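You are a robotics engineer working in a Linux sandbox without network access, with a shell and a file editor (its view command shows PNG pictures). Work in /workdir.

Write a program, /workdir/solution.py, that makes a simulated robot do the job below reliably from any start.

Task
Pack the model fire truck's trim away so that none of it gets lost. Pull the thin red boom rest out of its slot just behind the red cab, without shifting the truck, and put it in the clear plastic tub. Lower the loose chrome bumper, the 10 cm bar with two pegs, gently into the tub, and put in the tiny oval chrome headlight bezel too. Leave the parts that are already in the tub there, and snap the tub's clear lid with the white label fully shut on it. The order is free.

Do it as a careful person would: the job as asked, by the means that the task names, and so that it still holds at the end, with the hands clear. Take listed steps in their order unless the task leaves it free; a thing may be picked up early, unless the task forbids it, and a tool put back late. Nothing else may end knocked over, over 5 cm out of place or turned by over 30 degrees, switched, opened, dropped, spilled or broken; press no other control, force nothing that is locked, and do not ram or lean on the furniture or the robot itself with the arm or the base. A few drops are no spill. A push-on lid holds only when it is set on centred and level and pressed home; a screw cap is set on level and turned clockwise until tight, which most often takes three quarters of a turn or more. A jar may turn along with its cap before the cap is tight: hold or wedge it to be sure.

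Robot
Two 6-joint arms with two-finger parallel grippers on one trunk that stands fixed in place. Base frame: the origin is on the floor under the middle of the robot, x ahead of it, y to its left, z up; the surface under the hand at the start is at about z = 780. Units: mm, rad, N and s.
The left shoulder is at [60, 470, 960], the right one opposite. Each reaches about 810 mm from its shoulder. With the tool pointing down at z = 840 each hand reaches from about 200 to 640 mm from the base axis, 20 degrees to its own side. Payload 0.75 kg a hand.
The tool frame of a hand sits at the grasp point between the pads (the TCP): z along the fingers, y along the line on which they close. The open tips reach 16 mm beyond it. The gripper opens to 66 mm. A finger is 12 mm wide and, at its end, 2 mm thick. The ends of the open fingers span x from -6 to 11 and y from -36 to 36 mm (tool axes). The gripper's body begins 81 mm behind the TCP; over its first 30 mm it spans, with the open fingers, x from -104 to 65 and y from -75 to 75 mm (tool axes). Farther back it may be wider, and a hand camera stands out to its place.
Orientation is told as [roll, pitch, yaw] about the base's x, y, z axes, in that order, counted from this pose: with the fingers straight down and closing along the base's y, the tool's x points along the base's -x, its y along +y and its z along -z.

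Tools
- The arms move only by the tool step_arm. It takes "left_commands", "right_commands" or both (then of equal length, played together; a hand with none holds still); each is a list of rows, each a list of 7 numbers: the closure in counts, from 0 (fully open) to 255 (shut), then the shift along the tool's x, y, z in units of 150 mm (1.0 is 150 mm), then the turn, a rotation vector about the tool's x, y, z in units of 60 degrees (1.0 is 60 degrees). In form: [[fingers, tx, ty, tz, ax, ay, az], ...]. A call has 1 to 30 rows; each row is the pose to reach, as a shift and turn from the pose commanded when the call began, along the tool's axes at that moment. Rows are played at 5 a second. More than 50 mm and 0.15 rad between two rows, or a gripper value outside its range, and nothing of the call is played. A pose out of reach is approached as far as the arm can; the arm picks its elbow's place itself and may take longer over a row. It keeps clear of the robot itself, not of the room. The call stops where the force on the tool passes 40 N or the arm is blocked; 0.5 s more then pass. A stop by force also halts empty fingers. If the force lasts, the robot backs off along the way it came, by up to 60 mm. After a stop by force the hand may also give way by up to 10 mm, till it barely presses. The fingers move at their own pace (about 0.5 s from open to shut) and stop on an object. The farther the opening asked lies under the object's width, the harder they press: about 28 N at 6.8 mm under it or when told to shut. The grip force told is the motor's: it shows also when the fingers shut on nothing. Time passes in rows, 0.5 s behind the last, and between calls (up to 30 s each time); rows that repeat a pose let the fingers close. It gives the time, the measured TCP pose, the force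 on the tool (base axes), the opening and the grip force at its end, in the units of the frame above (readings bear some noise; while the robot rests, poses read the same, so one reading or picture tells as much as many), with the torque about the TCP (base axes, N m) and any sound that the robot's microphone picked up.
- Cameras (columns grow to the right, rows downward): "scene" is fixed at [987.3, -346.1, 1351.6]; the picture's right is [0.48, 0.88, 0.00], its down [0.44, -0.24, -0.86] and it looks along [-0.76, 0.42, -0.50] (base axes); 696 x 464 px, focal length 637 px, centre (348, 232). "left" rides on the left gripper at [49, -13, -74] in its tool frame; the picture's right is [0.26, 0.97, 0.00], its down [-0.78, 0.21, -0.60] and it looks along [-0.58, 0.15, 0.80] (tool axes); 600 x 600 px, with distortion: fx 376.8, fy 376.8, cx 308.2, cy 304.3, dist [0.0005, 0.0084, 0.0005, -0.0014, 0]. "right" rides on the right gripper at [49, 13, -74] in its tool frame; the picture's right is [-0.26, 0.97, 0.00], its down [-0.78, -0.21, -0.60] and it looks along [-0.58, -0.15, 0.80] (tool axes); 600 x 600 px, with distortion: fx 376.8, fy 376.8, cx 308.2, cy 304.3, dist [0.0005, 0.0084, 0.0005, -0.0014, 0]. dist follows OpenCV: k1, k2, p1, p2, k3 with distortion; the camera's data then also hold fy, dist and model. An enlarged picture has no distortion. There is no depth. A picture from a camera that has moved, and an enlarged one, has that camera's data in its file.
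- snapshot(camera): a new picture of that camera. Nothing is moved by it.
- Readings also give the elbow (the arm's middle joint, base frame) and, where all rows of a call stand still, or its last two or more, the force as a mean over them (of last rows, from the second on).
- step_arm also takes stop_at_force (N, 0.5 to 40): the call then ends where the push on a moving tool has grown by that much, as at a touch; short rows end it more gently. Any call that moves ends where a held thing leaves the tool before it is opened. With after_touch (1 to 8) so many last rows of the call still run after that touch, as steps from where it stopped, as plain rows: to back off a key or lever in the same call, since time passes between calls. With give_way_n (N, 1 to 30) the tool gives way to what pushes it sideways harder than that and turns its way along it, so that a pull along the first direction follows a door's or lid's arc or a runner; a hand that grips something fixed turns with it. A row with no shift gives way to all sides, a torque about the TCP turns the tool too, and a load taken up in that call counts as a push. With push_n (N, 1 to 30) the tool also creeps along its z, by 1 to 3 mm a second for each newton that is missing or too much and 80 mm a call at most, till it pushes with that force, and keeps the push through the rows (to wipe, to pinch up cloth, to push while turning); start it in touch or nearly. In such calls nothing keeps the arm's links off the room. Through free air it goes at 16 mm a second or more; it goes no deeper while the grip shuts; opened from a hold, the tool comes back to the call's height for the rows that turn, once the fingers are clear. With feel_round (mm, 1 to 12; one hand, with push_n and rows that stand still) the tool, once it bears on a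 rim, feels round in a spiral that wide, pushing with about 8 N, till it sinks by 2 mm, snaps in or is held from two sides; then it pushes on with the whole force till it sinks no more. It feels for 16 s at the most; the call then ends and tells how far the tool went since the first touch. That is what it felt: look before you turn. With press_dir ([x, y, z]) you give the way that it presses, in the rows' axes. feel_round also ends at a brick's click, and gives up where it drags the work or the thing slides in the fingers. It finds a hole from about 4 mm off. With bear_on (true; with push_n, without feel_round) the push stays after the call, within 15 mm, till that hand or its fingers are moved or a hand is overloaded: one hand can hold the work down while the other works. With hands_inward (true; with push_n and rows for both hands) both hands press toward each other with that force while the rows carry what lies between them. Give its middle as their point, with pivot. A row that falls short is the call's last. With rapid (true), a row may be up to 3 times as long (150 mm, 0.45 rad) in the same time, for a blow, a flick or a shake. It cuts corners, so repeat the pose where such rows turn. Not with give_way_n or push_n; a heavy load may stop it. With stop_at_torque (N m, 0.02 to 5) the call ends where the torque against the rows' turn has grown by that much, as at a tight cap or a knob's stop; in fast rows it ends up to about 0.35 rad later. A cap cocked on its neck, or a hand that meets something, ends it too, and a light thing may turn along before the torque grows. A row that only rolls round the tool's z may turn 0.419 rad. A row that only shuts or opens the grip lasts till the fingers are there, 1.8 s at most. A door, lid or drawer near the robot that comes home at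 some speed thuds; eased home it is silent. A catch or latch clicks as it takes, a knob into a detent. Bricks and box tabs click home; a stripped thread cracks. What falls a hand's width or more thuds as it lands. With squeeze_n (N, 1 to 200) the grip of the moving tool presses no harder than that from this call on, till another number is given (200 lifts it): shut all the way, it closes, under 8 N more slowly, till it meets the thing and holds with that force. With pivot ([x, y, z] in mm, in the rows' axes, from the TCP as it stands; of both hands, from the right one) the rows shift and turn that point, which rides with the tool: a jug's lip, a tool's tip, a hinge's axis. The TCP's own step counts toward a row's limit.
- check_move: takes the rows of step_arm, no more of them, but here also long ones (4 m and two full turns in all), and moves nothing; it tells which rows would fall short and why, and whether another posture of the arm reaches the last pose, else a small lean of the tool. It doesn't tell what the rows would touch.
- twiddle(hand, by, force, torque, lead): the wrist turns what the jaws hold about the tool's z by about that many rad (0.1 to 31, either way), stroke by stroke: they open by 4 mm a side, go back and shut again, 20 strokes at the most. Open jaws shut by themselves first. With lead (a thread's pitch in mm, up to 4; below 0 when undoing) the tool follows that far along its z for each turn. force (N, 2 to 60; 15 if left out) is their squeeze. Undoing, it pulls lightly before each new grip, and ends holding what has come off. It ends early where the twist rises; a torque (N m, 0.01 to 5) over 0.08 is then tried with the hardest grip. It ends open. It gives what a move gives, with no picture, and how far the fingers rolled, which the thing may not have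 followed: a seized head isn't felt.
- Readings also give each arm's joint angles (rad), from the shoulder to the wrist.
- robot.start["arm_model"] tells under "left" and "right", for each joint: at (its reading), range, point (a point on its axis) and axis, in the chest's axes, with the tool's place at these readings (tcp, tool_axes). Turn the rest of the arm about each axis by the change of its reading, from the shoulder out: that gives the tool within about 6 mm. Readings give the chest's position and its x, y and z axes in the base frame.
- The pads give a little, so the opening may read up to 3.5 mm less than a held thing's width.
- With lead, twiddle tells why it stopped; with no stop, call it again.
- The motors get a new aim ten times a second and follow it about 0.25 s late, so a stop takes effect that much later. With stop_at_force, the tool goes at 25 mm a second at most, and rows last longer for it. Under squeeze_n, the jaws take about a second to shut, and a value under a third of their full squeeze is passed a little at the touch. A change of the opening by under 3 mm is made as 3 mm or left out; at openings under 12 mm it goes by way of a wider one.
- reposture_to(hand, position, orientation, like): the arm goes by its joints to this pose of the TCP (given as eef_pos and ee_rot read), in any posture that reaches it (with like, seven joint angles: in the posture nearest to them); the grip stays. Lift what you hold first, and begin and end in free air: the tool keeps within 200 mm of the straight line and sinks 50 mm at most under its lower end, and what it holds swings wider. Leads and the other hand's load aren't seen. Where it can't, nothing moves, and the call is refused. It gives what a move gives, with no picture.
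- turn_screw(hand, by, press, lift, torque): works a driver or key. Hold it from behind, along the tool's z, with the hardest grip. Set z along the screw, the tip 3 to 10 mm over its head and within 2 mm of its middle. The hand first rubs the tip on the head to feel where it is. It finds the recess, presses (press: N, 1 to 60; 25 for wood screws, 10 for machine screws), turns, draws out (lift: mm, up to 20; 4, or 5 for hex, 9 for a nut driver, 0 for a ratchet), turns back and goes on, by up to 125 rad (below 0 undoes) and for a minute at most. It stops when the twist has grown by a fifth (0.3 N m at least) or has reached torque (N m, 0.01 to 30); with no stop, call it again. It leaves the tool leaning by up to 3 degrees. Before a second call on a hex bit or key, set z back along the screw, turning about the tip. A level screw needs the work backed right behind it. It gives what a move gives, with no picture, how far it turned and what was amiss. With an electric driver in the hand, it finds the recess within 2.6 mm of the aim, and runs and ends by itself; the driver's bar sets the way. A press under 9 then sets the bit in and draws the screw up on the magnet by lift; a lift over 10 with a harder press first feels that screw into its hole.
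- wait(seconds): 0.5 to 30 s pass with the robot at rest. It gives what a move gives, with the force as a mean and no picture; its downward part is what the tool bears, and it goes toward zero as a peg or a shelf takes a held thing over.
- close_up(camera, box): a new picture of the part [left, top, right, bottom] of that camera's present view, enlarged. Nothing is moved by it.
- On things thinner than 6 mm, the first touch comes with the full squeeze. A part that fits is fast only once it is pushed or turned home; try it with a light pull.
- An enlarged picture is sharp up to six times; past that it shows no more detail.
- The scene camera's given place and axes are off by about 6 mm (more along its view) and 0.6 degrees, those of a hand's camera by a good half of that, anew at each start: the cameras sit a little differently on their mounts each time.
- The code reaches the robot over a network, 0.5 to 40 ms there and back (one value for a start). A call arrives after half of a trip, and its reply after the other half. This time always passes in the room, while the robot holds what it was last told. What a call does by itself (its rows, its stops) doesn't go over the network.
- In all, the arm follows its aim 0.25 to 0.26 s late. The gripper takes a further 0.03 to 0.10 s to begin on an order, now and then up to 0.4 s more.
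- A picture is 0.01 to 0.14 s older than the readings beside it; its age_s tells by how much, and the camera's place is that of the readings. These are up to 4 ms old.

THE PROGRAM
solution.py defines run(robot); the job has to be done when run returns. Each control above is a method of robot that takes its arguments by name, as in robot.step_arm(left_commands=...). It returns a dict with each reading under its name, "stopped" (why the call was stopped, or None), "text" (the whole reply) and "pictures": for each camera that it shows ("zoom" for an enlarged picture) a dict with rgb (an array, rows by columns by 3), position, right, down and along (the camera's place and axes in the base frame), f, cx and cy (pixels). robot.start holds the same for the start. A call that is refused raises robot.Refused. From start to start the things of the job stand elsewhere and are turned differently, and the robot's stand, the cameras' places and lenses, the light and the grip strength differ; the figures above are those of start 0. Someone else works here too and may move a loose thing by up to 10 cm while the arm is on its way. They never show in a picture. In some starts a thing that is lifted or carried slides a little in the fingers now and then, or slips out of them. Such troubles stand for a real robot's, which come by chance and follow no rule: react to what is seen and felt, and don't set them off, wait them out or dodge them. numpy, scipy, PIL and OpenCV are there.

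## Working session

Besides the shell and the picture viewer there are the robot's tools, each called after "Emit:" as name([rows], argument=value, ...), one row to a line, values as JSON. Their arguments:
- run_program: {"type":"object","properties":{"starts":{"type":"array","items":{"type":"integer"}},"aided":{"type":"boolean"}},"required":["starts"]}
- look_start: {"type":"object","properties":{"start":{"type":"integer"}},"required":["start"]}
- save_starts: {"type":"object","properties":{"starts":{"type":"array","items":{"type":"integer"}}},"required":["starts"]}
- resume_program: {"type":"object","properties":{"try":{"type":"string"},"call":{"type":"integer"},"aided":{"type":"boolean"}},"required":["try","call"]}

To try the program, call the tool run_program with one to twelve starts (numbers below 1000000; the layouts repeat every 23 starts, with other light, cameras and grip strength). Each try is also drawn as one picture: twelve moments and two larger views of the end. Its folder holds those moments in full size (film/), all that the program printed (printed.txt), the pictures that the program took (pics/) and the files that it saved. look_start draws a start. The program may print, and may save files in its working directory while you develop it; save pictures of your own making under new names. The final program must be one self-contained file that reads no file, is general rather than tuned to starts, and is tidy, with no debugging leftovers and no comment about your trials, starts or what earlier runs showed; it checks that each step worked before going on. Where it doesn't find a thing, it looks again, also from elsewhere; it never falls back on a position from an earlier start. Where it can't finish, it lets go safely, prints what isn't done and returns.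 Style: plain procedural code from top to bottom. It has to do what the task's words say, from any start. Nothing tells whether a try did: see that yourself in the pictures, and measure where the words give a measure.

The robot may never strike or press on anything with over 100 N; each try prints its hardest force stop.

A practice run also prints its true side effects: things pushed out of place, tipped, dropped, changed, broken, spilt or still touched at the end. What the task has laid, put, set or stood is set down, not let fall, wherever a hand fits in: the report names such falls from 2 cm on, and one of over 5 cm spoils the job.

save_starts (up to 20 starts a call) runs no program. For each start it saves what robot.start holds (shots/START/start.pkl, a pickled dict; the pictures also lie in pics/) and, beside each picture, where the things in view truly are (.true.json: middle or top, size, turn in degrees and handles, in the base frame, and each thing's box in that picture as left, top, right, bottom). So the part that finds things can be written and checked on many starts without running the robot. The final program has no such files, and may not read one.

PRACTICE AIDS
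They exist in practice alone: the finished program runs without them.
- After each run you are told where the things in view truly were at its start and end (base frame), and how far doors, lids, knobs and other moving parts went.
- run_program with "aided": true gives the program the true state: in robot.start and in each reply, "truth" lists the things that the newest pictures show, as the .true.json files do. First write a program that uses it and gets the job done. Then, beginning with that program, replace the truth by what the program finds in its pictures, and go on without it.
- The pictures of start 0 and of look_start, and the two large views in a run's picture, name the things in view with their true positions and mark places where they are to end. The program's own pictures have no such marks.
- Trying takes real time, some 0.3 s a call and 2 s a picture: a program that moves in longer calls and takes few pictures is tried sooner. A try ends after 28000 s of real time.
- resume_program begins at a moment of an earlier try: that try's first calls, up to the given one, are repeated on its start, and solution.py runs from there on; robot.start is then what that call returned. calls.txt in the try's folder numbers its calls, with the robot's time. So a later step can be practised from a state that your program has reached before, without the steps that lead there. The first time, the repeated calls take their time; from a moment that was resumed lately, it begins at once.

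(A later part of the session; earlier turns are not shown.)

Emit:
run_program(starts=[3012,3013,3014,3015,3016,3017,3018,3019,3020,3021,3022], aided=true)

```text
start 3012: the program ran to its end; ended at 405 s after 215 calls; force stops 0; side effects: none; picture: runs/046_start3012/film.png
truly, at the start (base frame, mm): boom rest middle [638.0, 54.0, 854.0], turned -89.0 degrees; parts tub middle [393.0, 28.0, 805.0], turned -101.0 degrees; chrome bumper middle [443.0, 263.0, 792.0], turned 13.0 degrees; headlight bezel middle [364.0, 278.0, 782.0], turned 102.0 degrees; tub lid middle [380.0, -150.0, 783.0], turned -90.0 degrees; model extinguisher middle [350.0, 31.0, 785.0], turned -95.0 degrees; roof beacon middle [405.0, 13.0, 786.0], turned -105.0 degrees; model extinguisher middle [356.0, 52.0, 785.0], turned -105.0 degrees; roof beacon middle [413.0, 44.0, 786.0], turned -105.0 degrees; rear left wheel middle [608.0, -175.0, 804.0], turned to -0.0 degrees (shut 0.0, open 360.0); magnifier head middle [651.0, 268.0, 1254.0], turned to -0.0 degrees (shut -15.0, open 60.0); model fire truck middle [640.0, -49.0, 824.0], turned -89.0 degrees; truck cab middle [637.0, 128.0, 841.0], turned -89.0 degrees; front left wheel middle [595.0, 104.0, 804.0], turned to -0.0 degrees (shut 0.0, open 360.0)
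truly, at the end (base frame, mm): boom rest middle [371.0, 1.0, 783.0], turned -125.0 degrees; parts tub middle [392.0, 31.0, 805.0], turned -100.0 degrees; chrome bumper middle [435.0, 26.0, 794.0], turned 170.0 degrees; headlight bezel middle [386.0, 53.0, 783.0], turned 170.0 degrees; wax tin middle [555.0, -480.0, 787.0], turned -90.0 degrees; cement brush middle [545.0, -661.0, 783.0], turned -92.0 degrees; dusting brush middle [507.0, -684.0, 785.0], turned -89.0 degrees; wide paint brush middle [580.0, -662.0, 784.0], turned -86.0 degrees; fine paint brush middle [612.0, -661.0, 783.0], turned -89.0 degrees; mixing cup middle [670.0, -570.0, 801.0], turned -90.0 degrees; magnifier head middle [651.0, 268.0, 1254.0], turned to -0.0 degrees (shut -15.0, open 60.0)
truly, parts that move: rear left wheel turns from 0 (shut) to 360 (open) degrees: -0 at the start, -5.6 to -0 on the way, -5.6 at the end; magnifier head turns from -15 (shut) to 60 (open) degrees: -0 at the start, -0 to -0 on the way, -0 at the end; front left wheel turns from 0 (shut) to 360 (open) degrees: -0 at the start, -5.6 to 0.6 on the way, -5.6 at the end; clothes peg leg turns from 0 (shut) to 14 (open) degrees: -0 at the start, -0 to -0 on the way, -0 at the end; clothes peg leg turns from 0 (shut) to 14 (open) degrees: -0 at the start, -0 to -0 on the way, -0 at the end; clothes peg leg turns from 0 (shut) to 14 (open) degrees: -0 at the start, -0 to -0 on the way, -0 at the end; clothes peg leg turns from 0 (shut) to 14 (open) degrees: -0 at the start, -0 to -0 on the way, -0 at the end; front right wheel turns from 0 (shut) to 360 (open) degrees: -5.6 at the start, -5.6 to -5.6 on the way, -5.6 at the end
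The trim is in the tub and the lid is shut.
 208   388s        !! stopped None ['heard: snap']

start 3013: the program ran to its end; ended at 399 s after 220 calls; force stops 0; side effects: none; picture: runs/046_start3013/film.png
truly, at the start (base frame, mm): boom rest middle [638.0, 54.0, 854.0], turned -89.0 degrees; parts tub middle [414.0, 41.0, 805.0], turned -124.0 degrees; chrome bumper middle [376.0, 179.0, 792.0], turned -89.0 degrees; headlight bezel middle [433.0, 264.0, 782.0], turned -26.0 degrees; magnifier head middle [651.0, 268.0, 1254.0], turned to -0.0 degrees (shut -15.0, open 60.0); tub lid middle [380.0, -150.0, 783.0], turned -90.0 degrees; model extinguisher middle [376.0, 61.0, 785.0], turned -118.0 degrees; roof beacon middle [419.0, 23.0, 786.0], turned -128.0 degrees; model extinguisher middle [389.0, 78.0, 785.0], turned -128.0 degrees; truck cab middle [637.0, 128.0, 841.0], turned -89.0 degrees; roof beacon middle [439.0, 48.0, 786.0], turned -128.0 degrees; clothes peg leg middle [520.0, 590.0, 790.0], turned to -0.0 degrees (shut 0.0, open 14.0); clothes peg middle [520.0, 585.0, 784.0], turned -95.0 degrees; clothes peg leg middle [550.0, 590.0, 790.0], turned to -0.0 degrees (shut 0.0, open 14.0); clothes peg middle [550.0, 585.0, 784.0], turned -87.0 degrees; front right wheel middle [679.0, 106.0, 804.0], turned to -0.0 degrees (shut 0.0, open 360.0)
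truly, at the end (base frame, mm): boom rest middle [376.0, 24.0, 783.0], turned -123.0 degrees; parts tub middle [410.0, 43.0, 805.0], turned -124.0 degrees; chrome bumper middle [442.0, 22.0, 794.0], turned 176.0 degrees; headlight bezel middle [414.0, 67.0, 783.0], turned -34.0 degrees; wax tin middle [555.0, -480.0, 787.0], turned -90.0 degrees; cement brush middle [545.0, -661.0, 783.0], turned -92.0 degrees; dusting brush middle [507.0, -684.0, 785.0], turned -89.0 degrees; wide paint brush middle [580.0, -662.0, 784.0], turned -86.0 degrees; fine paint brush middle [612.0, -661.0, 783.0], turned -89.0 degrees; mixing cup middle [670.0, -570.0, 801.0], turned -90.0 degrees; magnifier head middle [651.0, 268.0, 1254.0], turned to -0.0 degrees (shut -15.0, open 60.0)
truly, parts that move: magnifier head turns from -15 (shut) to 60 (open) degrees: -0 at the start, -0 to -0 on the way, -0 at the end; clothes peg leg turns from 0 (shut) to 14 (open) degrees: -0 at the start, -0 to -0 on the way, -0 at the end; clothes peg leg turns from 0 (shut) to 14 (open) degrees: -0 at the start, -0 to -0 on the way, -0 at the end; front right wheel turns from 0 (shut) to 360 (open) degrees: -0 at the start, -5.6 to -0 on the way, -5.6 at the end; front left wheel turns from 0 (shut) to 360 (open) degrees: -0 at the start, -5.6 to -0 on the way, -5.6 at the end; rear left wheel turns from 0 (shut) to 360 (open) degrees: -0 at the start, -5.6 to -0 on the way, -5.6 at the end; clothes peg leg turns from 0 (shut) to 14 (open) degrees: -0 at the start, -0 to -0 on the way, -0 at the end
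The trim is in the tub and the lid is shut.
 213   382s        !! stopped None ['heard: snap']

start 3014: the program ran to its end; ended at 411 s after 228 calls; force stops 0; side effects: none; picture: runs/046_start3014/film.png
truly, at the start (base frame, mm): boom rest middle [638.0, 53.0, 854.0], turned -89.0 degrees; parts tub middle [378.0, 47.0, 805.0], turned 162.0 degrees; chrome bumper middle [458.0, 224.0, 792.0], turned 156.0 degrees; headlight bezel middle [248.0, 230.0, 782.0], turned -175.0 degrees; model extinguisher middle [386.0, 89.0, 785.0], turned 168.0 degrees; model extinguisher middle [407.0, 81.0, 785.0], turned 158.0 degrees; roof beacon middle [362.0, 37.0, 786.0], turned 158.0 degrees; roof beacon middle [392.0, 25.0, 786.0], turned 158.0 degrees; truck cab middle [637.0, 128.0, 841.0], turned -89.0 degrees; front left wheel middle [595.0, 104.0, 804.0], turned to -0.0 degrees (shut 0.0, open 360.0); tub lid middle [380.0, -150.0, 783.0], turned -90.0 degrees; magnifier head middle [652.0, 268.0, 1254.0], turned to -0.0 degrees (shut -15.0, open 60.0); model fire truck middle [640.0, -49.0, 824.0], turned -89.0 degrees; mirror stay middle [737.0, 150.0, 784.0], turned -90.0 degrees; rear left wheel middle [608.0, -175.0, 804.0], turned to -0.0 degrees (shut 0.0, open 360.0)
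truly, at the end (base frame, mm): boom rest middle [352.0, 76.0, 783.0], turned 129.0 degrees; parts tub middle [376.0, 48.0, 805.0], turned 163.0 degrees; chrome bumper middle [361.0, -7.0, 794.0], turned -107.0 degrees; headlight bezel middle [394.0, 54.0, 783.0], turned -107.0 degrees; wax tin middle [555.0, -480.0, 787.0], turned -90.0 degrees; cement brush middle [545.0, -661.0, 783.0], turned -92.0 degrees; dusting brush middle [507.0, -684.0, 785.0], turned -89.0 degrees; wide paint brush middle [580.0, -662.0, 784.0], turned -86.0 degrees; fine paint brush middle [612.0, -661.0, 783.0], turned -89.0 degrees; mixing cup middle [670.0, -570.0, 801.0], turned -90.0 degrees; magnifier head middle [652.0, 268.0, 1254.0], turned to -0.0 degrees (shut -15.0, open 60.0)
truly, parts that move: front left wheel turns from 0 (shut) to 360 (open) degrees: -0 at the start, -0 to 2 on the way, 0.2 at the end; magnifier head turns from -15 (shut) to 60 (open) degrees: -0 at the start, -0 to -0 on the way, -0 at the end; rear left wheel turns from 0 (shut) to 360 (open) degrees: -0 at the start, -0 to 0.2 on the way, 0.2 at the end; clothes peg leg turns from 0 (shut) to 14 (open) degrees: -0 at the start, -0 to -0 on the way, -0 at the end; clothes peg leg turns from 0 (shut) to 14 (open) degrees: -0 at the start, -0 to -0 on the way, -0 at the end; clothes peg leg turns from 0 (shut) to 14 (open) degrees: -0 at the start, -0 to -0 on the way, -0 at the end; clothes peg leg turns from 0 (shut) to 14 (open) degrees: -0 at the start, -0 to -0 on the way, -0 at the end; front right wheel turns from 0 (shut) to 360 (open) degrees: -0 at the start, -0 to -0 on the way, -0 at the end
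The trim is in the tub and the lid is shut.
 221   395s        !! stopped None ['heard: snap']

start 3015: the program ran to its end; ended at 482 s after 257 calls; force stops 0; side effects: none; picture: runs/046_start3015/film.png
truly, at the start (base frame, mm): boom rest middle [638.0, 53.0, 854.0], turned -89.0 degrees; parts tub middle [405.0, 39.0, 805.0], turned -171.0 degrees; chrome bumper middle [348.0, 218.0, 792.0], turned 177.0 degrees; headlight bezel middle [295.0, 220.0, 782.0], turned 55.0 degrees; tub lid middle [380.0, -150.0, 783.0], turned -90.0 degrees; roof beacon middle [395.0, 23.0, 786.0], turned -175.0 degrees; roof beacon middle [427.0, 25.0, 786.0], turned -175.0 degrees; model extinguisher middle [394.0, 80.0, 785.0], turned -165.0 degrees; model extinguisher middle [416.0, 82.0, 785.0], turned -175.0 degrees; rear left wheel middle [608.0, -175.0, 804.0], turned to -0.0 degrees (shut 0.0, open 360.0); model fire truck middle [640.0, -49.0, 824.0], turned -89.0 degrees; magnifier head middle [652.0, 268.0, 1254.0], turned to -0.0 degrees (shut -15.0, open 60.0); front left wheel middle [595.0, 104.0, 804.0], turned to -0.0 degrees (shut 0.0, open 360.0); truck cab middle [637.0, 128.0, 841.0], turned -89.0 degrees
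truly, at the end (base frame, mm): boom rest middle [367.0, 50.0, 783.0], turned 160.0 degrees; parts tub middle [403.0, 43.0, 805.0], turned -171.0 degrees; chrome bumper middle [411.0, 4.0, 794.0], turned 128.0 degrees; headlight bezel middle [425.0, 53.0, 783.0], turned 99.0 degrees; wax tin middle [555.0, -480.0, 787.0], turned -90.0 degrees; cement brush middle [545.0, -661.0, 783.0], turned -92.0 degrees; dusting brush middle [507.0, -684.0, 785.0], turned -89.0 degrees; wide paint brush middle [580.0, -662.0, 784.0], turned -86.0 degrees; fine paint brush middle [612.0, -661.0, 783.0], turned -89.0 degrees; mixing cup middle [670.0, -570.0, 801.0], turned -90.0 degrees
truly, parts that move: rear left wheel turns from 0 (shut) to 360 (open) degrees: -0 at the start, -5.6 to -0 on the way, -5.6 at the end; magnifier head turns from -15 (shut) to 60 (open) degrees: -0 at the start, -0 to -0 on the way, -0 at the end; front left wheel turns from 0 (shut) to 360 (open) degrees: -0 at the start, -5.6 to -0 on the way, -5.6 at the end; clothes peg leg turns from 0 (shut) to 14 (open) degrees: -0 at the start, -0 to -0 on the way, -0 at the end; clothes peg leg turns from 0 (shut) to 14 (open) degrees: -0 at the start, -0 to -0 on the way, -0 at the end; clothes peg leg turns from 0 (shut) to 14 (open) degrees: -0 at the start, -0 to -0 on the way, -0 at the end
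The trim is in the tub and the lid is shut.
 186   351s       !! stopped stopped in row 7 (right hand): the held thing left the tool; the commanded pose is now the measured one []
 200   374s       !! stopped stopped in row 6 (right hand): the held thing left the tool; the commanded pose is now the measured one []
 250   465s        !! stopped None ['heard: snap']

start 3016: the program ran to its end; ended at 394 s after 211 calls; force stops 0; side effects: none; picture: runs/046_start3016/film.png
truly, at the start (base frame, mm): boom rest middle [638.0, 53.0, 854.0], turned -89.0 degrees; parts tub middle [368.0, 36.0, 805.0], turned -80.0 degrees; chrome bumper middle [335.0, 272.0, 792.0], turned -18.0 degrees; headlight bezel middle [449.0, 150.0, 782.0], turned -24.0 degrees; tub lid middle [380.0, -150.0, 783.0], turned -90.0 degrees; model extinguisher middle [327.0, 23.0, 785.0], turned -74.0 degrees; roof beacon middle [385.0, 27.0, 786.0], turned -84.0 degrees; model extinguisher middle [324.0, 45.0, 785.0], turned -84.0 degrees; roof beacon middle [381.0, 59.0, 786.0], turned -84.0 degrees; rear left wheel middle [608.0, -175.0, 804.0], turned to -0.0 degrees (shut 0.0, open 360.0); model fire truck middle [640.0, -49.0, 824.0], turned -89.0 degrees; front left wheel middle [595.0, 104.0, 804.0], turned to -0.0 degrees (shut 0.0, open 360.0); truck cab middle [637.0, 128.0, 841.0], turned -89.0 degrees; magnifier head middle [652.0, 268.0, 1254.0], turned to -0.0 degrees (shut -15.0, open 60.0)
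truly, at the end (base frame, mm): boom rest middle [360.0, 2.0, 783.0], turned -112.0 degrees; parts tub middle [368.0, 38.0, 805.0], turned -80.0 degrees; chrome bumper middle [423.0, 50.0, 794.0], turned 25.0 degrees; headlight bezel middle [357.0, 54.0, 783.0], turned -170.0 degrees; wax tin middle [555.0, -480.0, 787.0], turned -90.0 degrees; clothes peg leg middle [521.0, 590.0, 790.0], turned to -0.0 degrees (shut 0.0, open 14.0); clothes peg leg middle [550.0, 590.0, 790.0], turned to -0.0 degrees (shut 0.0, open 14.0); clothes peg middle [550.0, 585.0, 784.0], turned -87.0 degrees; clothes peg leg middle [579.0, 590.0, 790.0], turned to -0.0 degrees (shut 0.0, open 14.0); clothes peg middle [580.0, 585.0, 784.0], turned -79.0 degrees; cement brush middle [545.0, -661.0, 783.0], turned -92.0 degrees; dusting brush middle [507.0, -684.0, 785.0], turned -89.0 degrees; wide paint brush middle [580.0, -662.0, 784.0], turned -86.0 degrees; fine paint brush middle [612.0, -661.0, 783.0], turned -89.0 degrees; mixing cup middle [670.0, -570.0, 801.0], turned -90.0 degrees; magnifier head middle [652.0, 268.0, 1254.0], turned to -0.0 degrees (shut -15.0, open 60.0)
truly, parts that move: rear left wheel turns from 0 (shut) to 360 (open) degrees: -0 at the start, -5.6 to -0 on the way, -5.6 at the end; front left wheel turns from 0 (shut) to 360 (open) degrees: -0 at the start, -5.6 to 0.2 on the way, -5.6 at the end; magnifier head turns from -15 (shut) to 60 (open) degrees: -0 at the start, -0 to -0 on the way, -0 at the end; clothes peg leg turns from 0 (shut) to 14 (open) degrees: -0 at the start, -0 to -0 on the way, -0 at the end; clothes peg leg turns from 0 (shut) to 14 (open) degrees: -0 at the start, -0 to -0 on the way, -0 at the end; clothes peg leg turns from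 0 (shut) to 14 (open) degrees: -0 at the start, -0 to -0 on the way, -0 at the end; front right wheel turns from 0 (shut) to 360 (open) degrees: -5.6 at the start, -5.6 to -5.6 on the way, -5.6 at the end
The trim is in the tub and the lid is shut.
 204   377s        !! stopped None ['heard: snap']

start 3017: the program ran to its end; ended at 389 s after 216 calls; force stops 0; side effects: none; picture: runs/046_start3017/film.png
truly, at the start (base frame, mm): boom rest middle [638.0, 104.0, 854.0], turned -89.0 degrees; parts tub middle [380.0, 80.0, 805.0], turned -90.0 degrees; chrome bumper middle [388.0, 217.0, 792.0], turned 62.0 degrees; headlight bezel middle [264.0, 225.0, 782.0], turned -83.0 degrees; tub lid middle [380.0, -100.0, 783.0], turned -90.0 degrees; model extinguisher middle [337.0, 75.0, 785.0], turned -84.0 degrees; roof beacon middle [395.0, 68.0, 786.0], turned -94.0 degrees; model extinguisher middle [339.0, 97.0, 785.0], turned -94.0 degrees; roof beacon middle [397.0, 100.0, 786.0], turned -94.0 degrees; magnifier head middle [651.0, 318.0, 1254.0], turned to -0.0 degrees (shut -15.0, open 60.0); rear left wheel middle [608.0, -125.0, 804.0], turned to -0.0 degrees (shut 0.0, open 360.0); truck cab middle [637.0, 178.0, 841.0], turned -89.0 degrees; model fire truck middle [640.0, 1.0, 824.0], turned -89.0 degrees; front left wheel middle [595.0, 154.0, 804.0], turned to -0.0 degrees (shut 0.0, open 360.0)
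truly, at the end (base frame, mm): boom rest middle [365.0, 47.0, 783.0], turned -121.0 degrees; parts tub middle [380.0, 80.0, 805.0], turned -90.0 degrees; chrome bumper middle [435.0, 83.0, 794.0], turned 15.0 degrees; headlight bezel middle [370.0, 98.0, 783.0], turned -179.0 degrees; wax tin middle [555.0, -430.0, 787.0], turned -90.0 degrees; dusting brush middle [507.0, -634.0, 785.0], turned -89.0 degrees; cement brush middle [545.0, -611.0, 783.0], turned -92.0 degrees; wide paint brush middle [580.0, -612.0, 784.0], turned -86.0 degrees; fine paint brush middle [612.0, -611.0, 783.0], turned -89.0 degrees; mixing cup middle [670.0, -520.0, 801.0], turned -90.0 degrees; magnifier head middle [651.0, 318.0, 1254.0], turned to -0.0 degrees (shut -15.0, open 60.0); tub lid middle [380.0, 80.0, 828.0], turned -90.0 degrees; model extinguisher middle [338.0, 97.0, 785.0], turned -94.0 degrees; roof beacon middle [396.0, 100.0, 786.0], turned -95.0 degrees; mixing cup middle [695.0, -590.0, 801.0], turned -90.0 degrees
truly, parts that move: magnifier head turns from -15 (shut) to 60 (open) degrees: -0 at the start, -0 to -0 on the way, -0 at the end; rear left wheel turns from 0 (shut) to 360 (open) degrees: -0 at the start, -0 to 5.6 on the way, 5.6 at the end; front left wheel turns from 0 (shut) to 360 (open) degrees: -0 at the start, -0 to 5.6 on the way, 5.6 at the end; clothes peg leg turns from 0 (shut) to 14 (open) degrees: -0 at the start, -0 to -0 on the way, -0 at the end; clothes peg leg turns from 0 (shut) to 14 (open) degrees: -0 at the start, -0 to -0 on the way, -0 at the end; clothes peg leg turns from 0 (shut) to 14 (open) degrees: -0 at the start, -0 to -0 on the way, -0 at the end; front right wheel turns from 0 (shut) to 360 (open) degrees: -0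 at the start, -0 to -0 on the way, -0 at the end; clothes peg leg turns from 0 (shut) to 14 (open) degrees: -0 at the start, -0 to -0 on the way, -0 at the end
The trim is in the tub and the lid is shut.
 209   372s        !! stopped None ['heard: snap']

start 3018: the program ran to its end; ended at 439 s after 238 calls; force stops 0; side effects: none; picture: runs/046_start3018/film.png
truly, at the start (base frame, mm): boom rest middle [638.0, 53.0, 854.0], turned -89.0 degrees; parts tub middle [380.0, 30.0, 805.0], turned -90.0 degrees; chrome bumper middle [372.0, 248.0, 792.0], turned 58.0 degrees; headlight bezel middle [345.0, 115.0, 782.0], turned 84.0 degrees; model extinguisher middle [337.0, 25.0, 785.0], turned -84.0 degrees; model extinguisher middle [339.0, 47.0, 785.0], turned -94.0 degrees; roof beacon middle [395.0, 18.0, 786.0], turned -94.0 degrees; tub lid middle [380.0, -150.0, 783.0], turned -90.0 degrees; roof beacon middle [397.0, 50.0, 786.0], turned -94.0 degrees; model fire truck middle [640.0, -49.0, 824.0], turned -89.0 degrees; rear left wheel middle [608.0, -175.0, 804.0], turned to -0.0 degrees (shut 0.0, open 360.0); front left wheel middle [595.0, 104.0, 804.0], turned to -0.0 degrees (shut 0.0, open 360.0); truck cab middle [637.0, 128.0, 841.0], turned -89.0 degrees
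truly, at the end (base frame, mm): boom rest middle [443.0, 25.0, 795.0], turned -165.0 degrees; parts tub middle [382.0, 32.0, 805.0], turned -90.0 degrees; chrome bumper middle [344.0, 25.0, 794.0], turned 30.0 degrees; headlight bezel middle [374.0, 53.0, 783.0], turned 179.0 degrees; clothes peg leg middle [521.0, 590.0, 790.0], turned to -0.0 degrees (shut 0.0, open 14.0); wax tin middle [555.0, -480.0, 787.0], turned -90.0 degrees; clothes peg leg middle [550.0, 590.0, 790.0], turned to -0.0 degrees (shut 0.0, open 14.0); clothes peg middle [550.0, 585.0, 784.0], turned -87.0 degrees; clothes peg leg middle [579.0, 590.0, 790.0], turned to -0.0 degrees (shut 0.0, open 14.0); clothes peg middle [580.0, 585.0, 784.0], turned -79.0 degrees; cement brush middle [545.0, -661.0, 783.0], turned -92.0 degrees; dusting brush middle [507.0, -684.0, 785.0], turned -89.0 degrees; wide paint brush middle [580.0, -662.0, 784.0], turned -86.0 degrees; fine paint brush middle [612.0, -661.0, 783.0], turned -89.0 degrees; mixing cup middle [670.0, -570.0, 801.0], turned -90.0 degrees
truly, parts that move: rear left wheel turns from 0 (shut) to 360 (open) degrees: -0 at the start, -2 to -0 on the way, -2 at the end; front left wheel turns from 0 (shut) to 360 (open) degrees: -0 at the start, -2 to 0.5 on the way, -2 at the end; clothes peg leg turns from 0 (shut) to 14 (open) degrees: -0 at the start, -0 to -0 on the way, -0 at the end; clothes peg leg turns from 0 (shut) to 14 (open) degrees: -0 at the start, -0 to -0 on the way, -0 at the end; clothes peg leg turns from 0 (shut) to 14 (open) degrees: -0 at the start, -0 to -0 on the way, -0 at the end; clothes peg leg turns from 0 (shut) to 14 (open) degrees: -0 at the start, -0 to -0 on the way, -0 at the end; front right wheel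 turns from 0 (shut) to 360 (open) degrees: -0 at the start, -0 to -0 on the way, -0 at the end
The trim is in the tub and the lid is shut.
 231   422s        !! stopped None ['heard: snap']

start 3019: the program ran to its end; ended at 466 s after 245 calls; force stops 1, the hardest at 40 N; side effects: none; picture: runs/046_start3019/film.png
truly, at the start (base frame, mm): boom rest middle [638.0, 53.0, 854.0], turned -89.0 degrees; parts tub middle [398.0, 48.0, 805.0], turned -42.0 degrees; chrome bumper middle [387.0, 283.0, 792.0], turned -16.0 degrees; headlight bezel middle [256.0, 284.0, 782.0], turned -63.0 degrees; model extinguisher middle [373.0, 13.0, 785.0], turned -36.0 degrees; model extinguisher middle [358.0, 29.0, 785.0], turned -46.0 degrees; tub lid middle [380.0, -150.0, 783.0], turned -90.0 degrees; roof beacon middle [417.0, 51.0, 786.0], turned -46.0 degrees; roof beacon middle [395.0, 74.0, 786.0], turned -46.0 degrees; truck cab middle [637.0, 128.0, 841.0], turned -89.0 degrees; model fire truck middle [640.0, -49.0, 824.0], turned -89.0 degrees; front left wheel middle [595.0, 104.0, 804.0], turned to -0.0 degrees (shut 0.0, open 360.0); rear left wheel middle [608.0, -175.0, 804.0], turned to -0.0 degrees (shut 0.0, open 360.0); magnifier head middle [652.0, 268.0, 1254.0], turned to -0.0 degrees (shut -15.0, open 60.0)
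truly, at the end (base frame, mm): boom rest middle [414.0, 17.0, 783.0], turned 135.0 degrees; parts tub middle [398.0, 49.0, 805.0], turned -42.0 degrees; chrome bumper middle [431.0, 94.0, 794.0], turned 63.0 degrees; headlight bezel middle [381.0, 56.0, 783.0], turned -132.0 degrees; wax tin middle [555.0, -480.0, 787.0], turned -90.0 degrees; cement brush middle [545.0, -661.0, 783.0], turned -92.0 degrees; dusting brush middle [507.0, -684.0, 785.0], turned -89.0 degrees; wide paint brush middle [580.0, -662.0, 784.0], turned -86.0 degrees; fine paint brush middle [612.0, -661.0, 783.0], turned -89.0 degrees; mixing cup middle [670.0, -570.0, 801.0], turned -90.0 degrees; magnifier head middle [652.0, 268.0, 1254.0], turned to -0.0 degrees (shut -15.0, open 60.0)
truly, parts that move: front left wheel turns from 0 (shut) to 360 (open) degrees: -0 at the start, -5.6 to -0 on the way, -5.6 at the end; rear left wheel turns from 0 (shut) to 360 (open) degrees: -0 at the start, -5.6 to -0 on the way, -5.6 at the end; magnifier head turns from -15 (shut) to 60 (open) degrees: -0 at the start, -0 to -0 on the way, -0 at the end; clothes peg leg turns from 0 (shut) to 14 (open) degrees: -0 at the start, -0 to -0 on the way, -0 at the end; clothes peg leg turns from 0 (shut) to 14 (open) degrees: -0 at the start, -0 to -0 on the way, -0 at the end; clothes peg leg turns from 0 (shut) to 14 (open) degrees: -0 at the start, -0 to -0 on the way, -0 at the end; clothes peg leg turns from 0 (shut) to 14 (open) degrees: -0 at the start, -0 to -0 on the way, -0 at the end
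The trim is in the tub and the lid is shut.
 220   412s        !! stopped stopped in row 6 (left hand): the force on the tool passed its limit at 40 N (the readings are from after the stop); the
 238   449s        !! stopped None ['heard: snap']

start 3020: the program ran to its end; ended at 385 s after 212 calls; force stops 0; side effects: none; picture: runs/046_start3020/film.png
truly, at the start (base frame, mm): boom rest middle [638.0, 53.0, 854.0], turned -89.0 degrees; parts tub middle [408.0, 41.0, 805.0], turned 110.0 degrees; chrome bumper middle [348.0, 275.0, 792.0], turned 161.0 degrees; headlight bezel middle [422.0, 259.0, 782.0], turned -19.0 degrees; tub lid middle [380.0, -150.0, 783.0], turned -90.0 degrees; roof beacon middle [399.0, 16.0, 786.0], turned 106.0 degrees; roof beacon middle [390.0, 47.0, 786.0], turned 106.0 degrees; model extinguisher middle [453.0, 39.0, 785.0], turned 106.0 degrees; model extinguisher middle [446.0, 60.0, 785.0], turned 116.0 degrees; rear left wheel middle [608.0, -175.0, 804.0], turned to -0.0 degrees (shut 0.0, open 360.0); magnifier head middle [652.0, 268.0, 1254.0], turned to -0.0 degrees (shut -15.0, open 60.0); model fire truck middle [640.0, -49.0, 824.0], turned -89.0 degrees; truck cab middle [637.0, 128.0, 841.0], turned -89.0 degrees; front right wheel middle [679.0, 106.0, 804.0], turned to -0.0 degrees (shut 0.0, open 360.0)
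truly, at the end (base frame, mm): boom rest middle [410.0, 83.0, 783.0], turned -75.0 degrees; parts tub middle [407.0, 45.0, 805.0], turned 110.0 degrees; chrome bumper middle [353.0, 25.0, 794.0], turned -160.0 degrees; headlight bezel middle [423.0, 30.0, 783.0], turned -160.0 degrees; clothes peg leg middle [521.0, 590.0, 790.0], turned to -0.0 degrees (shut 0.0, open 14.0); wax tin middle [555.0, -480.0, 787.0], turned -90.0 degrees; clothes peg middle [520.0, 585.0, 784.0], turned -95.0 degrees; clothes peg leg middle [550.0, 590.0, 790.0], turned to -0.0 degrees (shut 0.0, open 14.0); clothes peg middle [550.0, 585.0, 784.0], turned -87.0 degrees; clothes peg leg middle [579.0, 590.0, 790.0], turned to -0.0 degrees (shut 0.0, open 14.0); clothes peg middle [580.0, 585.0, 784.0], turned -79.0 degrees; cement brush middle [545.0, -661.0, 783.0], turned -92.0 degrees; dusting brush middle [507.0, -684.0, 785.0], turned -89.0 degrees; wide paint brush middle [580.0, -662.0, 784.0], turned -86.0 degrees; fine paint brush middle [612.0, -661.0, 783.0], turned -89.0 degrees; mixing cup middle [670.0, -570.0, 801.0], turned -90.0 degrees
truly, parts that move: rear left wheel turns from 0 (shut) to 360 (open) degrees: -0 at the start, -1.4 to -0 on the way, -1.4 at the end; magnifier head turns from -15 (shut) to 60 (open) degrees: -0 at the start, -0 to -0 on the way, -0 at the end; front right wheel turns from 0 (shut) to 360 (open) degrees: -0 at the start, -1.4 to 5.6 on the way, -1.4 at the end; clothes peg leg turns from 0 (shut) to 14 (open) degrees: -0 at the start, -0 to -0 on the way, -0 at the end; clothes peg leg turns from 0 (shut) to 14 (open) degrees: -0 at the start, -0 to -0 on the way, -0 at the end; clothes peg leg turns from 0 (shut) to 14 (open) degrees: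 -0 at the start, -0 to -0 on the way, -0 at the end; front left wheel turns from 0 (shut) to 360 (open) degrees: -0 at the start, -1.4 to 5.6 on the way, -1.4 at the end; clothes peg leg turns from 0 (shut) to 14 (open) degrees: -0 at the start, -0 to -0 on the way, -0 at the end
The trim is in the tub and the lid is shut.
 205   368s        !! stopped None ['heard: snap']

start 3021: the program ran to its end; ended at 412 s after 216 calls; force stops 0; side effects: none; picture: runs/046_start3021/film.png
truly, at the start (base frame, mm): boom rest middle [638.0, 54.0, 854.0], turned -89.0 degrees; parts tub middle [415.0, 28.0, 805.0], turned 94.0 degrees; chrome bumper middle [338.0, 299.0, 792.0], turned 32.0 degrees; headlight bezel middle [286.0, 122.0, 782.0], turned -151.0 degrees; tub lid middle [380.0, -150.0, 783.0], turned -90.0 degrees; roof beacon middle [400.0, 7.0, 786.0], turned 90.0 degrees; roof beacon middle [400.0, 39.0, 786.0], turned 90.0 degrees; model extinguisher middle [458.0, 14.0, 785.0], turned 90.0 degrees; model extinguisher middle [458.0, 36.0, 785.0], turned 100.0 degrees; magnifier head middle [651.0, 268.0, 1254.0], turned to -0.0 degrees (shut -15.0, open 60.0); rear left wheel middle [608.0, -175.0, 804.0], turned to -0.0 degrees (shut 0.0, open 360.0)
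truly, at the end (base frame, mm): boom rest middle [430.0, 66.0, 783.0], turned -96.0 degrees; parts tub middle [414.0, 32.0, 805.0], turned 94.0 degrees; chrome bumper middle [358.0, 22.0, 794.0], turned -162.0 degrees; headlight bezel middle [426.0, 7.0, 783.0], turned 4.0 degrees; clothes peg leg middle [520.0, 590.0, 790.0], turned to -0.0 degrees (shut 0.0, open 14.0); wax tin middle [555.0, -480.0, 787.0], turned -90.0 degrees; clothes peg middle [520.0, 585.0, 784.0], turned -95.0 degrees; clothes peg leg middle [550.0, 590.0, 790.0], turned to -0.0 degrees (shut 0.0, open 14.0); clothes peg leg middle [579.0, 590.0, 790.0], turned to -0.0 degrees (shut 0.0, open 14.0); clothes peg middle [580.0, 585.0, 784.0], turned -79.0 degrees; cement brush middle [545.0, -661.0, 783.0], turned -92.0 degrees; dusting brush middle [507.0, -684.0, 785.0], turned -89.0 degrees; wide paint brush middle [580.0, -662.0, 784.0], turned -86.0 degrees; fine paint brush middle [612.0, -661.0, 783.0], turned -89.0 degrees; mixing cup middle [670.0, -570.0, 801.0], turned -90.0 degrees
truly, parts that move: magnifier head turns from -15 (shut) to 60 (open) degrees: -0 at the start, -0 to -0 on the way, -0 at the end; rear left wheel turns from 0 (shut) to 360 (open) degrees: -0 at the start, -2.1 to -0 on the way, -2.1 at the end; clothes peg leg turns from 0 (shut) to 14 (open) degrees: -0 at the start, -0 to -0 on the way, -0 at the end; clothes peg leg turns from 0 (shut) to 14 (open) degrees: -0 at the start, -0 to -0 on the way, -0 at the end; front left wheel turns from 0 (shut) to 360 (open) degrees: -0 at the start, -2.1 to 5.6 on the way, -2.1 at the end; clothes peg leg turns from 0 (shut) to 14 (open) degrees: -0 at the start, -0 to -0 on the way, -0 at the end
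The trim is in the tub and the lid is shut.
 209   395s        !! stopped None ['heard: snap']

start 3022: the program ran to its end; ended at 422 s after 230 calls; force stops 0; side effects: none; picture: runs/046_start3022/film.png
truly, at the start (base frame, mm): boom rest middle [638.0, 54.0, 854.0], turned -89.0 degrees; parts tub middle [370.0, 44.0, 805.0], turned -105.0 degrees; chrome bumper middle [302.0, 252.0, 792.0], turned 27.0 degrees; headlight bezel middle [244.0, 168.0, 782.0], turned -113.0 degrees; model extinguisher middle [335.0, 71.0, 785.0], turned -109.0 degrees; model extinguisher middle [328.0, 50.0, 785.0], turned -99.0 degrees; tub lid middle [380.0, -150.0, 783.0], turned -90.0 degrees; roof beacon middle [381.0, 28.0, 786.0], turned -109.0 degrees; roof beacon middle [392.0, 59.0, 786.0], turned -109.0 degrees; front left wheel middle [595.0, 104.0, 804.0], turned to -0.0 degrees (shut 0.0, open 360.0); truck cab middle [637.0, 128.0, 841.0], turned -89.0 degrees; magnifier head middle [651.0, 268.0, 1254.0], turned to -0.0 degrees (shut -15.0, open 60.0); rear left wheel middle [608.0, -175.0, 804.0], turned to -0.0 degrees (shut 0.0, open 360.0); model fire truck middle [640.0, -49.0, 824.0], turned -89.0 degrees
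truly, at the end (base frame, mm): boom rest middle [340.0, 13.0, 783.0], turned -97.0 degrees; parts tub middle [369.0, 40.0, 805.0], turned -105.0 degrees; chrome bumper middle [423.0, 30.0, 794.0], turned 0.0 degrees; headlight bezel middle [365.0, 62.0, 783.0], turned -16.0 degrees; wax tin middle [555.0, -480.0, 787.0], turned -90.0 degrees; cement brush middle [545.0, -661.0, 783.0], turned -92.0 degrees; dusting brush middle [507.0, -684.0, 785.0], turned -89.0 degrees; wide paint brush middle [580.0, -662.0, 784.0], turned -86.0 degrees; fine paint brush middle [612.0, -661.0, 783.0], turned -89.0 degrees; mixing cup middle [670.0, -570.0, 801.0], turned -90.0 degrees
truly, parts that move: front left wheel turns from 0 (shut) to 360 (open) degrees: -0 at the start, -3.4 to -0 on the way, -2.6 at the end; magnifier head turns from -15 (shut) to 60 (open) degrees: -0 at the start, -0 to -0 on the way, -0 at the end; rear left wheel turns from 0 (shut) to 360 (open) degrees: -0 at the start, -2.1 to -0 on the way, -2.1 at the end; clothes peg leg turns from 0 (shut) to 14 (open) degrees: -0 at the start, -0 to -0 on the way, -0 at the end; clothes peg leg turns from 0 (shut) to 14 (open) degrees: -0 at the start, -0 to -0 on the way, -0 at the end; clothes peg leg turns from 0 (shut) to 14 (open) degrees: -0 at the start, -0 to -0 on the way, -0 at the end; clothes peg leg turns from 0 (shut) to 14 (open) degrees: -0 at the start, -0 to -0 on the way, -0 at the end
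The trim is in the tub and the lid is shut.
 223   405s        !! stopped None ['heard: snap']
```

```bash
cd /workdir; python3 dev/digest.py 046 039 | grep -vE "^   take|^0[0-9]{2}_" | cut -c1-200; grep -h has_slid runs/046_*/trace.txt | awk '{print $6}' | sort | uniq -c; grep -B12 -A22 'force on the tool' runs/046_start3019/trace.txt | cut -c1-170
```

```text
    stow!62 SURVEY@98 SURVEY@112 SURVEY@126 SLIP@219 SETF SETT [6.6 4.5 3.8 1.7] NUDGE [1.7 1.3 1.3 0.9] P16T [ 0.6 0.2 0.3 -0.1]
    arr!73 SLIP@184 SETF SETT [2. 1.9 1.6 1.5] P25T [0.6 0.5 0.2 0.1]
    SETT [1.5 2.1 1.3 1.8] P22T [0.5 1. 0.1 0.6]
    SETT [4.9 5.6 2.3 3. ] NUDGE [1.6 1.8 1.2 1.3] P13T [0.5 0.8 0. 0.3]
    SLIP@174 SETF SETT [1.8 4.6 2.8 5.6] NUDGE [1.6 1.5 1.7 1.6] P16T [0.3 0.3 0.3 0.3]
    SETT [1.6 2.1 1.5 2. ] P22T [0.5 0.9 0.5 0.9]
    SETT [1.7 2.1 1.4 1.9] P16T [0.4 0.9 0.2 0.7]
    SETT [1.1 1.1 1.3 1.4] P19T [-0.1 0. 0.1 0.3]
    SETT [1.9 2.3 2.2 2.7] FSTOP@207 P25T [0.8 1.3 1. 1.5]
    SETT [2.3 1.4 4.3 3.4] NUDGE [0.4 0. 0.7 0.4] P22T [-1. -1.2 -0.6 -0.9]
    SETT [1.3 1.6 1.2 1.5] P22T [0.1 0.4 0.1 0.3]
    SURVEY@67 SURVEY@81 SETT [3.3 5.6 3.1 5.4] NUDGE [1.9 2.1 1.3 1.6] P16T [ 0.6 0.9 -0. 0.3]
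    SETT [1.5 1.8 1.2 1.4] P19T [0.5 0.9 0.2 0.5]
    SETT [2.1 2.4 1.4 1.8] P22T [ 0.4 0.7 -0.2 0.2]
    SETT [6.9 5.5 5.7 4.4] NUDGE [1.8 2.1 2.6 2.8] P25T [0.6 0.9 1.1 1.4]
    SURVEY@67 SLIP@186 SETF SLIP@200 SETF SETT [2.3 2.4 1.3 1.4] P25T [1.3 1.3 0.2 0.3]
    SETT [4.7 3.4 5. 3.7] P22T [-0.1 0.4 0. 0.5]
    SETT [1.7 2.2 1.4 1.9] P22T [0.4 0.9 0.1 0.7]
    SURVEY@68 arr!89 SETT [4.5 3.2 5.6 4.3] NUDGE [1.4 1.7 1.4 1.8] P13T [0. 0.5 0.2 0.6]
    SETT [5.4 5.1 4. 3.8] FSTOP@220 P28F [1.3 1.6 1.7 2. ] P13T [0.2 0.5 0.6 0.9]
    SETT [1.8 2.4 1.8 2.5] P19T [-0. 0.6 0.2 0.8]
    SETT [2.8 1.4 3. 1.6] P16T [2.1 0.7 2.2 0.8]
    arr!113 SETT [2.3 5.1 3.3 6.1] NUDGE [1.1 1.5 1.2 1.7] P16T [-0.3 0.1 -0.1 0.3]
     33 False
      2 True
 202   378s       TRUTH boom rest [413.0, 16.0, 783.0] 137.0 90
 202   378s    see_lid view <401.0 47.8 830.1 y48.4 t0.2> -> <401.2 46.8 828.9 y47.9 t0.5> <-2.4 -1.1 48.6 y-0.3 t0.5>
 202   378s   lid_on_tub  -> [5.4 5.1 4.  3.8] 
 210   395s    arrive left <403.1 44.5 848.4 y128.9 t0.0> -> True off [ 0.6 -0.4 -0.7] F [-14.  19.   1.]
 212   398s    bear_down left [-0.9  0.8  1.   0.   1.3  0. ] 4 -> None tip [402.3  46.4 829.1] open 0.0 F [-1.  1.  8.]
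 213   400s    bear_down left [-0.9  0.8  1.   0.   1.3  0. ] 7 -> None tip [402.2  46.3 829.2] open 0.0 F [ 2. -3. 13.]
 214   402s    bear_down left [-0.9  0.8  1.   0.   1.3  0. ] 10 -> None tip [402.1  46.3 829.2] open 0.0 F [-1.  3. 14.]
 215   403s    bear_down left [-0.9  0.8  1.   0.   1.3  0. ] 13 -> None tip [402.2  46.3 829.2] open 0.0 F [-2.  4. 16.]
 216   405s    bear_down left [-0.9  0.8  1.   0.   1.3  0. ] 16 -> None tip [402.   46.5 829.2] open 0.0 F [ 2.  1. 18.]
 217   407s    bear_down left [-0.9  0.8  1.   0.   1.3  0. ] 19 -> None tip [402.   46.6 829.1] open 0.0 F [ 8. -9. 25.]
 218   409s    bear_down left [-0.9  0.8  1.   0.   1.3  0. ] 22 -> None tip [402.1  46.6 829.1] open 0.0 F [ 15. -16.  29.]
 219   410s    bear_down left [-0.9  0.8  1.   0.   1.3  0. ] 25 -> None tip [402.   46.6 829.1] open 0.0 F [ 12. -12.  31.]
 220   412s        !! stopped stopped in row 6 (left hand): the force on the tool passed its limit at 40 N (the readings are from after the stop); the commanded pose is n
 220   412s    bear_down left [-0.9  0.8  1.   0.   1.3  0. ] 28 -> stopped in row 6 (left hand): the force on the tool passed its limit at 40 N (the readings are from af
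 221   414s    bear_down left [-0.9  0.8  1.   0.   1.3  0.1] 1.00 -> None tip [401.7  46.6 828.3] open 0.0 F [ 0. -1.  2.]
 222   416s   press_lid  -> False 
 225   424s       TRUTH boom rest [414.0, 17.0, 783.0] 134.0 90
 225   424s       TRUTH chrome bumper [432.0, 94.0, 794.0] 63.0 0
 225   424s       TRUTH tub lid [399.0, 49.0, 829.0] -43.0 0
 225   424s    see_lid view <401.2 46.8 828.9 y47.9 t0.5> -> <403.2 49.7 825.9 y47.6 t0.2> <1.1 -0.6 45.6 y-0.6 t0.2>
 225   424s   lid_on_tub  -> [1.3 1.6 1.7 2. ] 
 233   441s    arrive left <405.1 47.4 845.4 y129.2 t0.0> -> True off [-0.3 -0.  -0.4] F [-13.  16.   2.]
 235   444s    bear_down left [-0.9  0.8  1.   0.   1.3  0. ] 4 -> None tip [404.1  47.8 826.3] open 0.0 F [ 6. -6. 12.]
 236   446s    bear_down left [-0.9  0.8  1.   0.   1.3  0. ] 7 -> None tip [403.6  47.8 826.3] open 0.0 F [-4.  4. 11.]
 237   448s    bear_down left [-0.9  0.8  1.   0.   1.3  0. ] 10 -> None tip [403.5  47.8 826.2] open 0.0 F [ 4. -2. 16.]
 238   449s        !! stopped None ['heard: snap']
 238   449s    bear_down left [-0.9  0.8  1.   0.   1.3  0. ] 13 -> None tip [403.7  48.1 825.5] open 0.0 F [-5.  8. 14.]
 239   451s    bear_down left [-0.9  0.8  1.   0.   1.3  0. ] 1.00 -> None tip [403.6  48.2 825.5] open 0.0 F [-6.  9. -1.]
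 240   453s   press_lid  -> True 
 243   461s    see_lid view <403.2 49.7 825.9 y47.6 t0.2> -> <402.5 49.3 824.8 y47.8 t0.2> <0.4 -0.4 44.5 y-0.4 t0.2>
 243   461s   lid_on_tub  -> [0.2 0.5 0.6 0.9] 
 243   461s  snap_shut  -> True 
 243   461s shut_tub  -> True 
```

```bash
cd /workdir; grep -E "TRUTH tub lid" runs/046_start3021/trace.txt | tail -3; grep -l "has_slid.*True" runs/046_*/trace.txt; for f in $(grep -l "has_slid.*True" runs/046_*/trace.txt); do grep -B7 -A7 "has_slid.*True" $f | cut -c1-150; echo; done; sed -n '/likely_places/,/take left bumper/p' runs/046_start3018/trace.txt | head -24 | cut -c1-170
```

```text
 180   344s      TRUTH tub lid [417.0, 30.0, 856.0] 94.0 1
 186   351s      TRUTH tub lid [415.0, 30.0, 833.0] 94.0 0
 195   369s       TRUTH tub lid [415.0, 31.0, 829.0] 94.0 0
runs/046_start3012/trace.txt
runs/046_start3019/trace.txt
  62   131s   grip_lying  bumper <430.5 266.6 780.0 y-75.4 t0.0> -> left 
  62   131s  pick  bumper -> left 
  63   134s   lift_clear  left -> True 
  64   134s        TRUTH chrome bumper [446.0, 264.0, 803.0] 12.0 0
  64   134s    tub_off_from_afar  -> [-11.   -7.5  -0.2] 
  64   134s   tub_in_place  -> True 
  68   146s       TRUTH chrome bumper [433.0, 25.0, 855.0] -161.0 3
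  68   146s   has_slid left -> True tip [445.   35.6 845.7] open 14.0 F [-19.  22.  -2.]
  69   146s    tub_off_from_afar  -> None 
  69   146s   tub_in_place  -> True 
  71   150s       TRUTH chrome bumper [437.0, 27.0, 858.0] 170.0 4
  71   150s   has_slid left -> False tip [449.9  31.8 849.9] open 14.0 F [-17.  21.  -1.]
  76   156s   arrive left <449.2 35.2 801.7 y-100.3 t8.0> [-0. -0. -1.] -> True off [ 0.2  0.9 -1.3] F [ 2. -4.  7.]
  77   156s        TRUTH chrome bumper [436.0, 25.0, 795.0] 169.0 4
  77   156s    tub_off_from_afar  -> None 

  65   139s   grip_lying  bumper <378.0 284.5 780.0 y-102.1 t0.0> -> left 
  65   139s  pick  bumper -> left 
  66   141s   lift_clear  left -> True 
  67   141s        TRUTH chrome bumper [389.0, 283.0, 804.0] -16.0 0
  67   141s    tub_off_from_afar  -> [-7.3 -4.  -0.2] 
  67   141s   tub_in_place  -> True 
  72   156s       TRUTH chrome bumper [432.0, 93.0, 856.0] 63.0 2
  72   156s   has_slid left -> True tip [431.   84.7 844.6] open 14.3 F [-7.  8.  2.]
  73   156s    tub_off_from_afar  -> [-7.2 -4.  -0.2] 
  73   156s   tub_in_place  -> True 
  75   159s       TRUTH chrome bumper [431.0, 92.0, 852.0] 63.0 2
  75   159s   has_slid left -> False tip [429.8  83.5 841.1] open 14.3 F [ 18. -20.  -3.]
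  80   166s   arrive left <427.2 85.0 798.6 y-26.9 t0.0> [-0. -0. -1.] -> True off [ 0.6 -0.2 -0.4] F [-3.  3.  8.]
  81   166s        TRUTH chrome bumper [430.0, 93.0, 794.0] 63.0 2
  81   166s    tub_off_from_afar  -> [-7.1 -3.7 -0.2] 

  52   107s   likely_places  (view view view view) bumper -> (<364.5 237.8 780.0 y-30.9 t0.0>) 
  52   107s    best_grasp  bumper <364.5 237.8 780.0 y-30.9 t0.0> -> left c6.0 w15 <367.1 236.3 796.0 y149.1 t0.0> [ 0.6 -0.2 -0.8] 
  54   118s       TRUTH chrome bumper [354.0, 217.0, 792.0] 57.0 0
  55   118s        TRUTH chrome bumper [343.0, 198.0, 792.0] 56.0 0
  55   118s     match_closely view bumper <353.5 219.3 780.0 y-30.9 t0.0> -> (0.34 <336.7 189.6 780.0 y-32.1 t0.0>) 
  55   118s    confirm  view bumper [364.5 237.8 780. ] (110 110) -> None 
  55   118s   grip_lying  bumper <364.5 237.8 780.0 y-30.9 t0.0> -> None 
  68   138s   survey  0.00 370.00 -> None 
  68   138s   likely_places  (view view view view) bumper -> (<336.0 188.1 780.0 y-30.9 t0.0>) 
  68   138s    best_grasp  bumper <336.0 188.1 780.0 y-30.9 t0.0> -> left c5.1 w15 <338.6 186.5 796.0 y149.1 t0.0> [ 0.5 -0.3 -0.8] 
  72   152s     match_closely view bumper <335.5 189.1 780.0 y-30.9 t0.0> -> (0.60 <336.4 189.6 780.0 y-33.3 t0.0>) 
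  72   152s    confirm  view bumper [336.  188.1 780. ] (110 110) -> <336.4 189.6 780.0 y-33.3 t0.0> 
  78   161s    arrive left <338.9 187.9 797.5 y146.7 t0.0> [ 0.5 -0.3 -0.8] -> True off [ 0.2 -0.7 -0.4] F [-10.   8.   4.]
  80   164s    take left bumper <336.4 189.6 780.0 y-33.3 t0.0> 14.60 -> True tip [339.5 190.2 779.9] open 14.2 F [-5.  8.  8.]
 141   271s   likely_places  (view view view view) bezel -> (<345.0 114.4 780.0 y90.0 t0.0> <226.0 50.0 780.0 y90.0 t0.0> <552.0 -402.3 780.0 y0.0 t0.0>) 
 141   271s    best_grasp  bezel <345.0 114.4 780.0 y90.0 t0.0> -> left c2.2 w8 <345.0 113.6 797.0 y90.0 t8.0> [ 0.5 -0.4 -0.8] 
 145   278s     match_closely view bezel <344.0 115.4 780.0 y90.0 t0.0> -> (0.74 <344.2 114.9 780.0 y85.0 t0.0>) 
 145   278s    confirm  view bezel [345.  114.4 780. ] (110 110) -> <344.2 114.9 780.0 y85.0 t0.0> 
 151   286s    arrive left <344.2 114.1 798.5 y85.0 t8.0> [ 0.5 -0.4 -0.8] -> True off [-0.1 -0.3  0.1] F [-9. 10.  3.]
 153   289s    take left bezel <344.2 114.9 780.0 y85.0 t0.0> 7.50 -> True tip [346.6 113.2 781.1] open 6.8 F [-10.  11.   5.]
 153   289s   grip_lying  bezel <345.0 114.4 780.0 y90.0 t0.0> -> left 
 153   289s  pick  bezel -> left 
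 154   291s   lift_clear  left -> True 
 155   291s        TRUTH headlight bezel [345.0, 119.0, 797.0] 85.0 1
```

```bash
cd /workdir; for r in 039 046; do for d in runs/${r}_*; do awk '/take (left|right) bumper/{t=$(NF-7)} /TRUTH chrome bumper/ && t!="" {printf "%s/%s ", $(NF-2), $NF} /pack  bumper/{exit}' $d/trace.txt | tr -d ']'; grep -m1 -oE "take \w+ bumper.*tip \[[^]]*\]" $d/trace.txt | grep -oE "[0-9.]+ ?\]$" | tr -d '\n'; echo -n " | "; done; echo; echo; done
```

```text
801.0/0 800.0/90 782.9] | 803.0/0 857.0/3 795.0/4 782.6] | 805.0/0 859.0/2 795.0/2 782.3] | 807.0/1 859.0/0 795.0/0 782. ] | 804.0/0 855.0/1 794.0/0 782.2] | 804.0/0 859.0/1 794.0/1 782.7] | 806.0/0 858.0/1 794.0/0 794.0/0 782.9] | 804.0/0 858.0/1 794.0/1 782.5] | 805.0/0 860.0/0 794.0/1 782.9] | 804.0/0 860.0/0 795.0/1 782.4] | 806.0/1 857.0/1 794.0/0 782.1] | 806.0/0 857.0/1 796.0/0 794.0/0 782.5] | 

803.0/0 855.0/3 858.0/4 795.0/4 780.5] | 806.0/0 861.0/6 795.0/6 794.0/0 780. ] | 802.0/0 856.0/0 795.0/1 778.5] | 806.0/0 860.0/7 797.0/8 794.0/0 779.4] | 805.0/1 859.0/1 795.0/0 779.3] | 805.0/0 858.0/1 796.0/1 794.0/0 778.9] | 806.0/0 858.0/1 800.0/1 794.0/0 779.9] | 804.0/0 856.0/2 852.0/2 794.0/2 778.6] | 806.0/0 858.0/1 795.0/1 780.1] | 807.0/1 856.0/2 794.0/3 780. ] | 806.0/1 861.0/0 794.0/0 779.4] | 
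```

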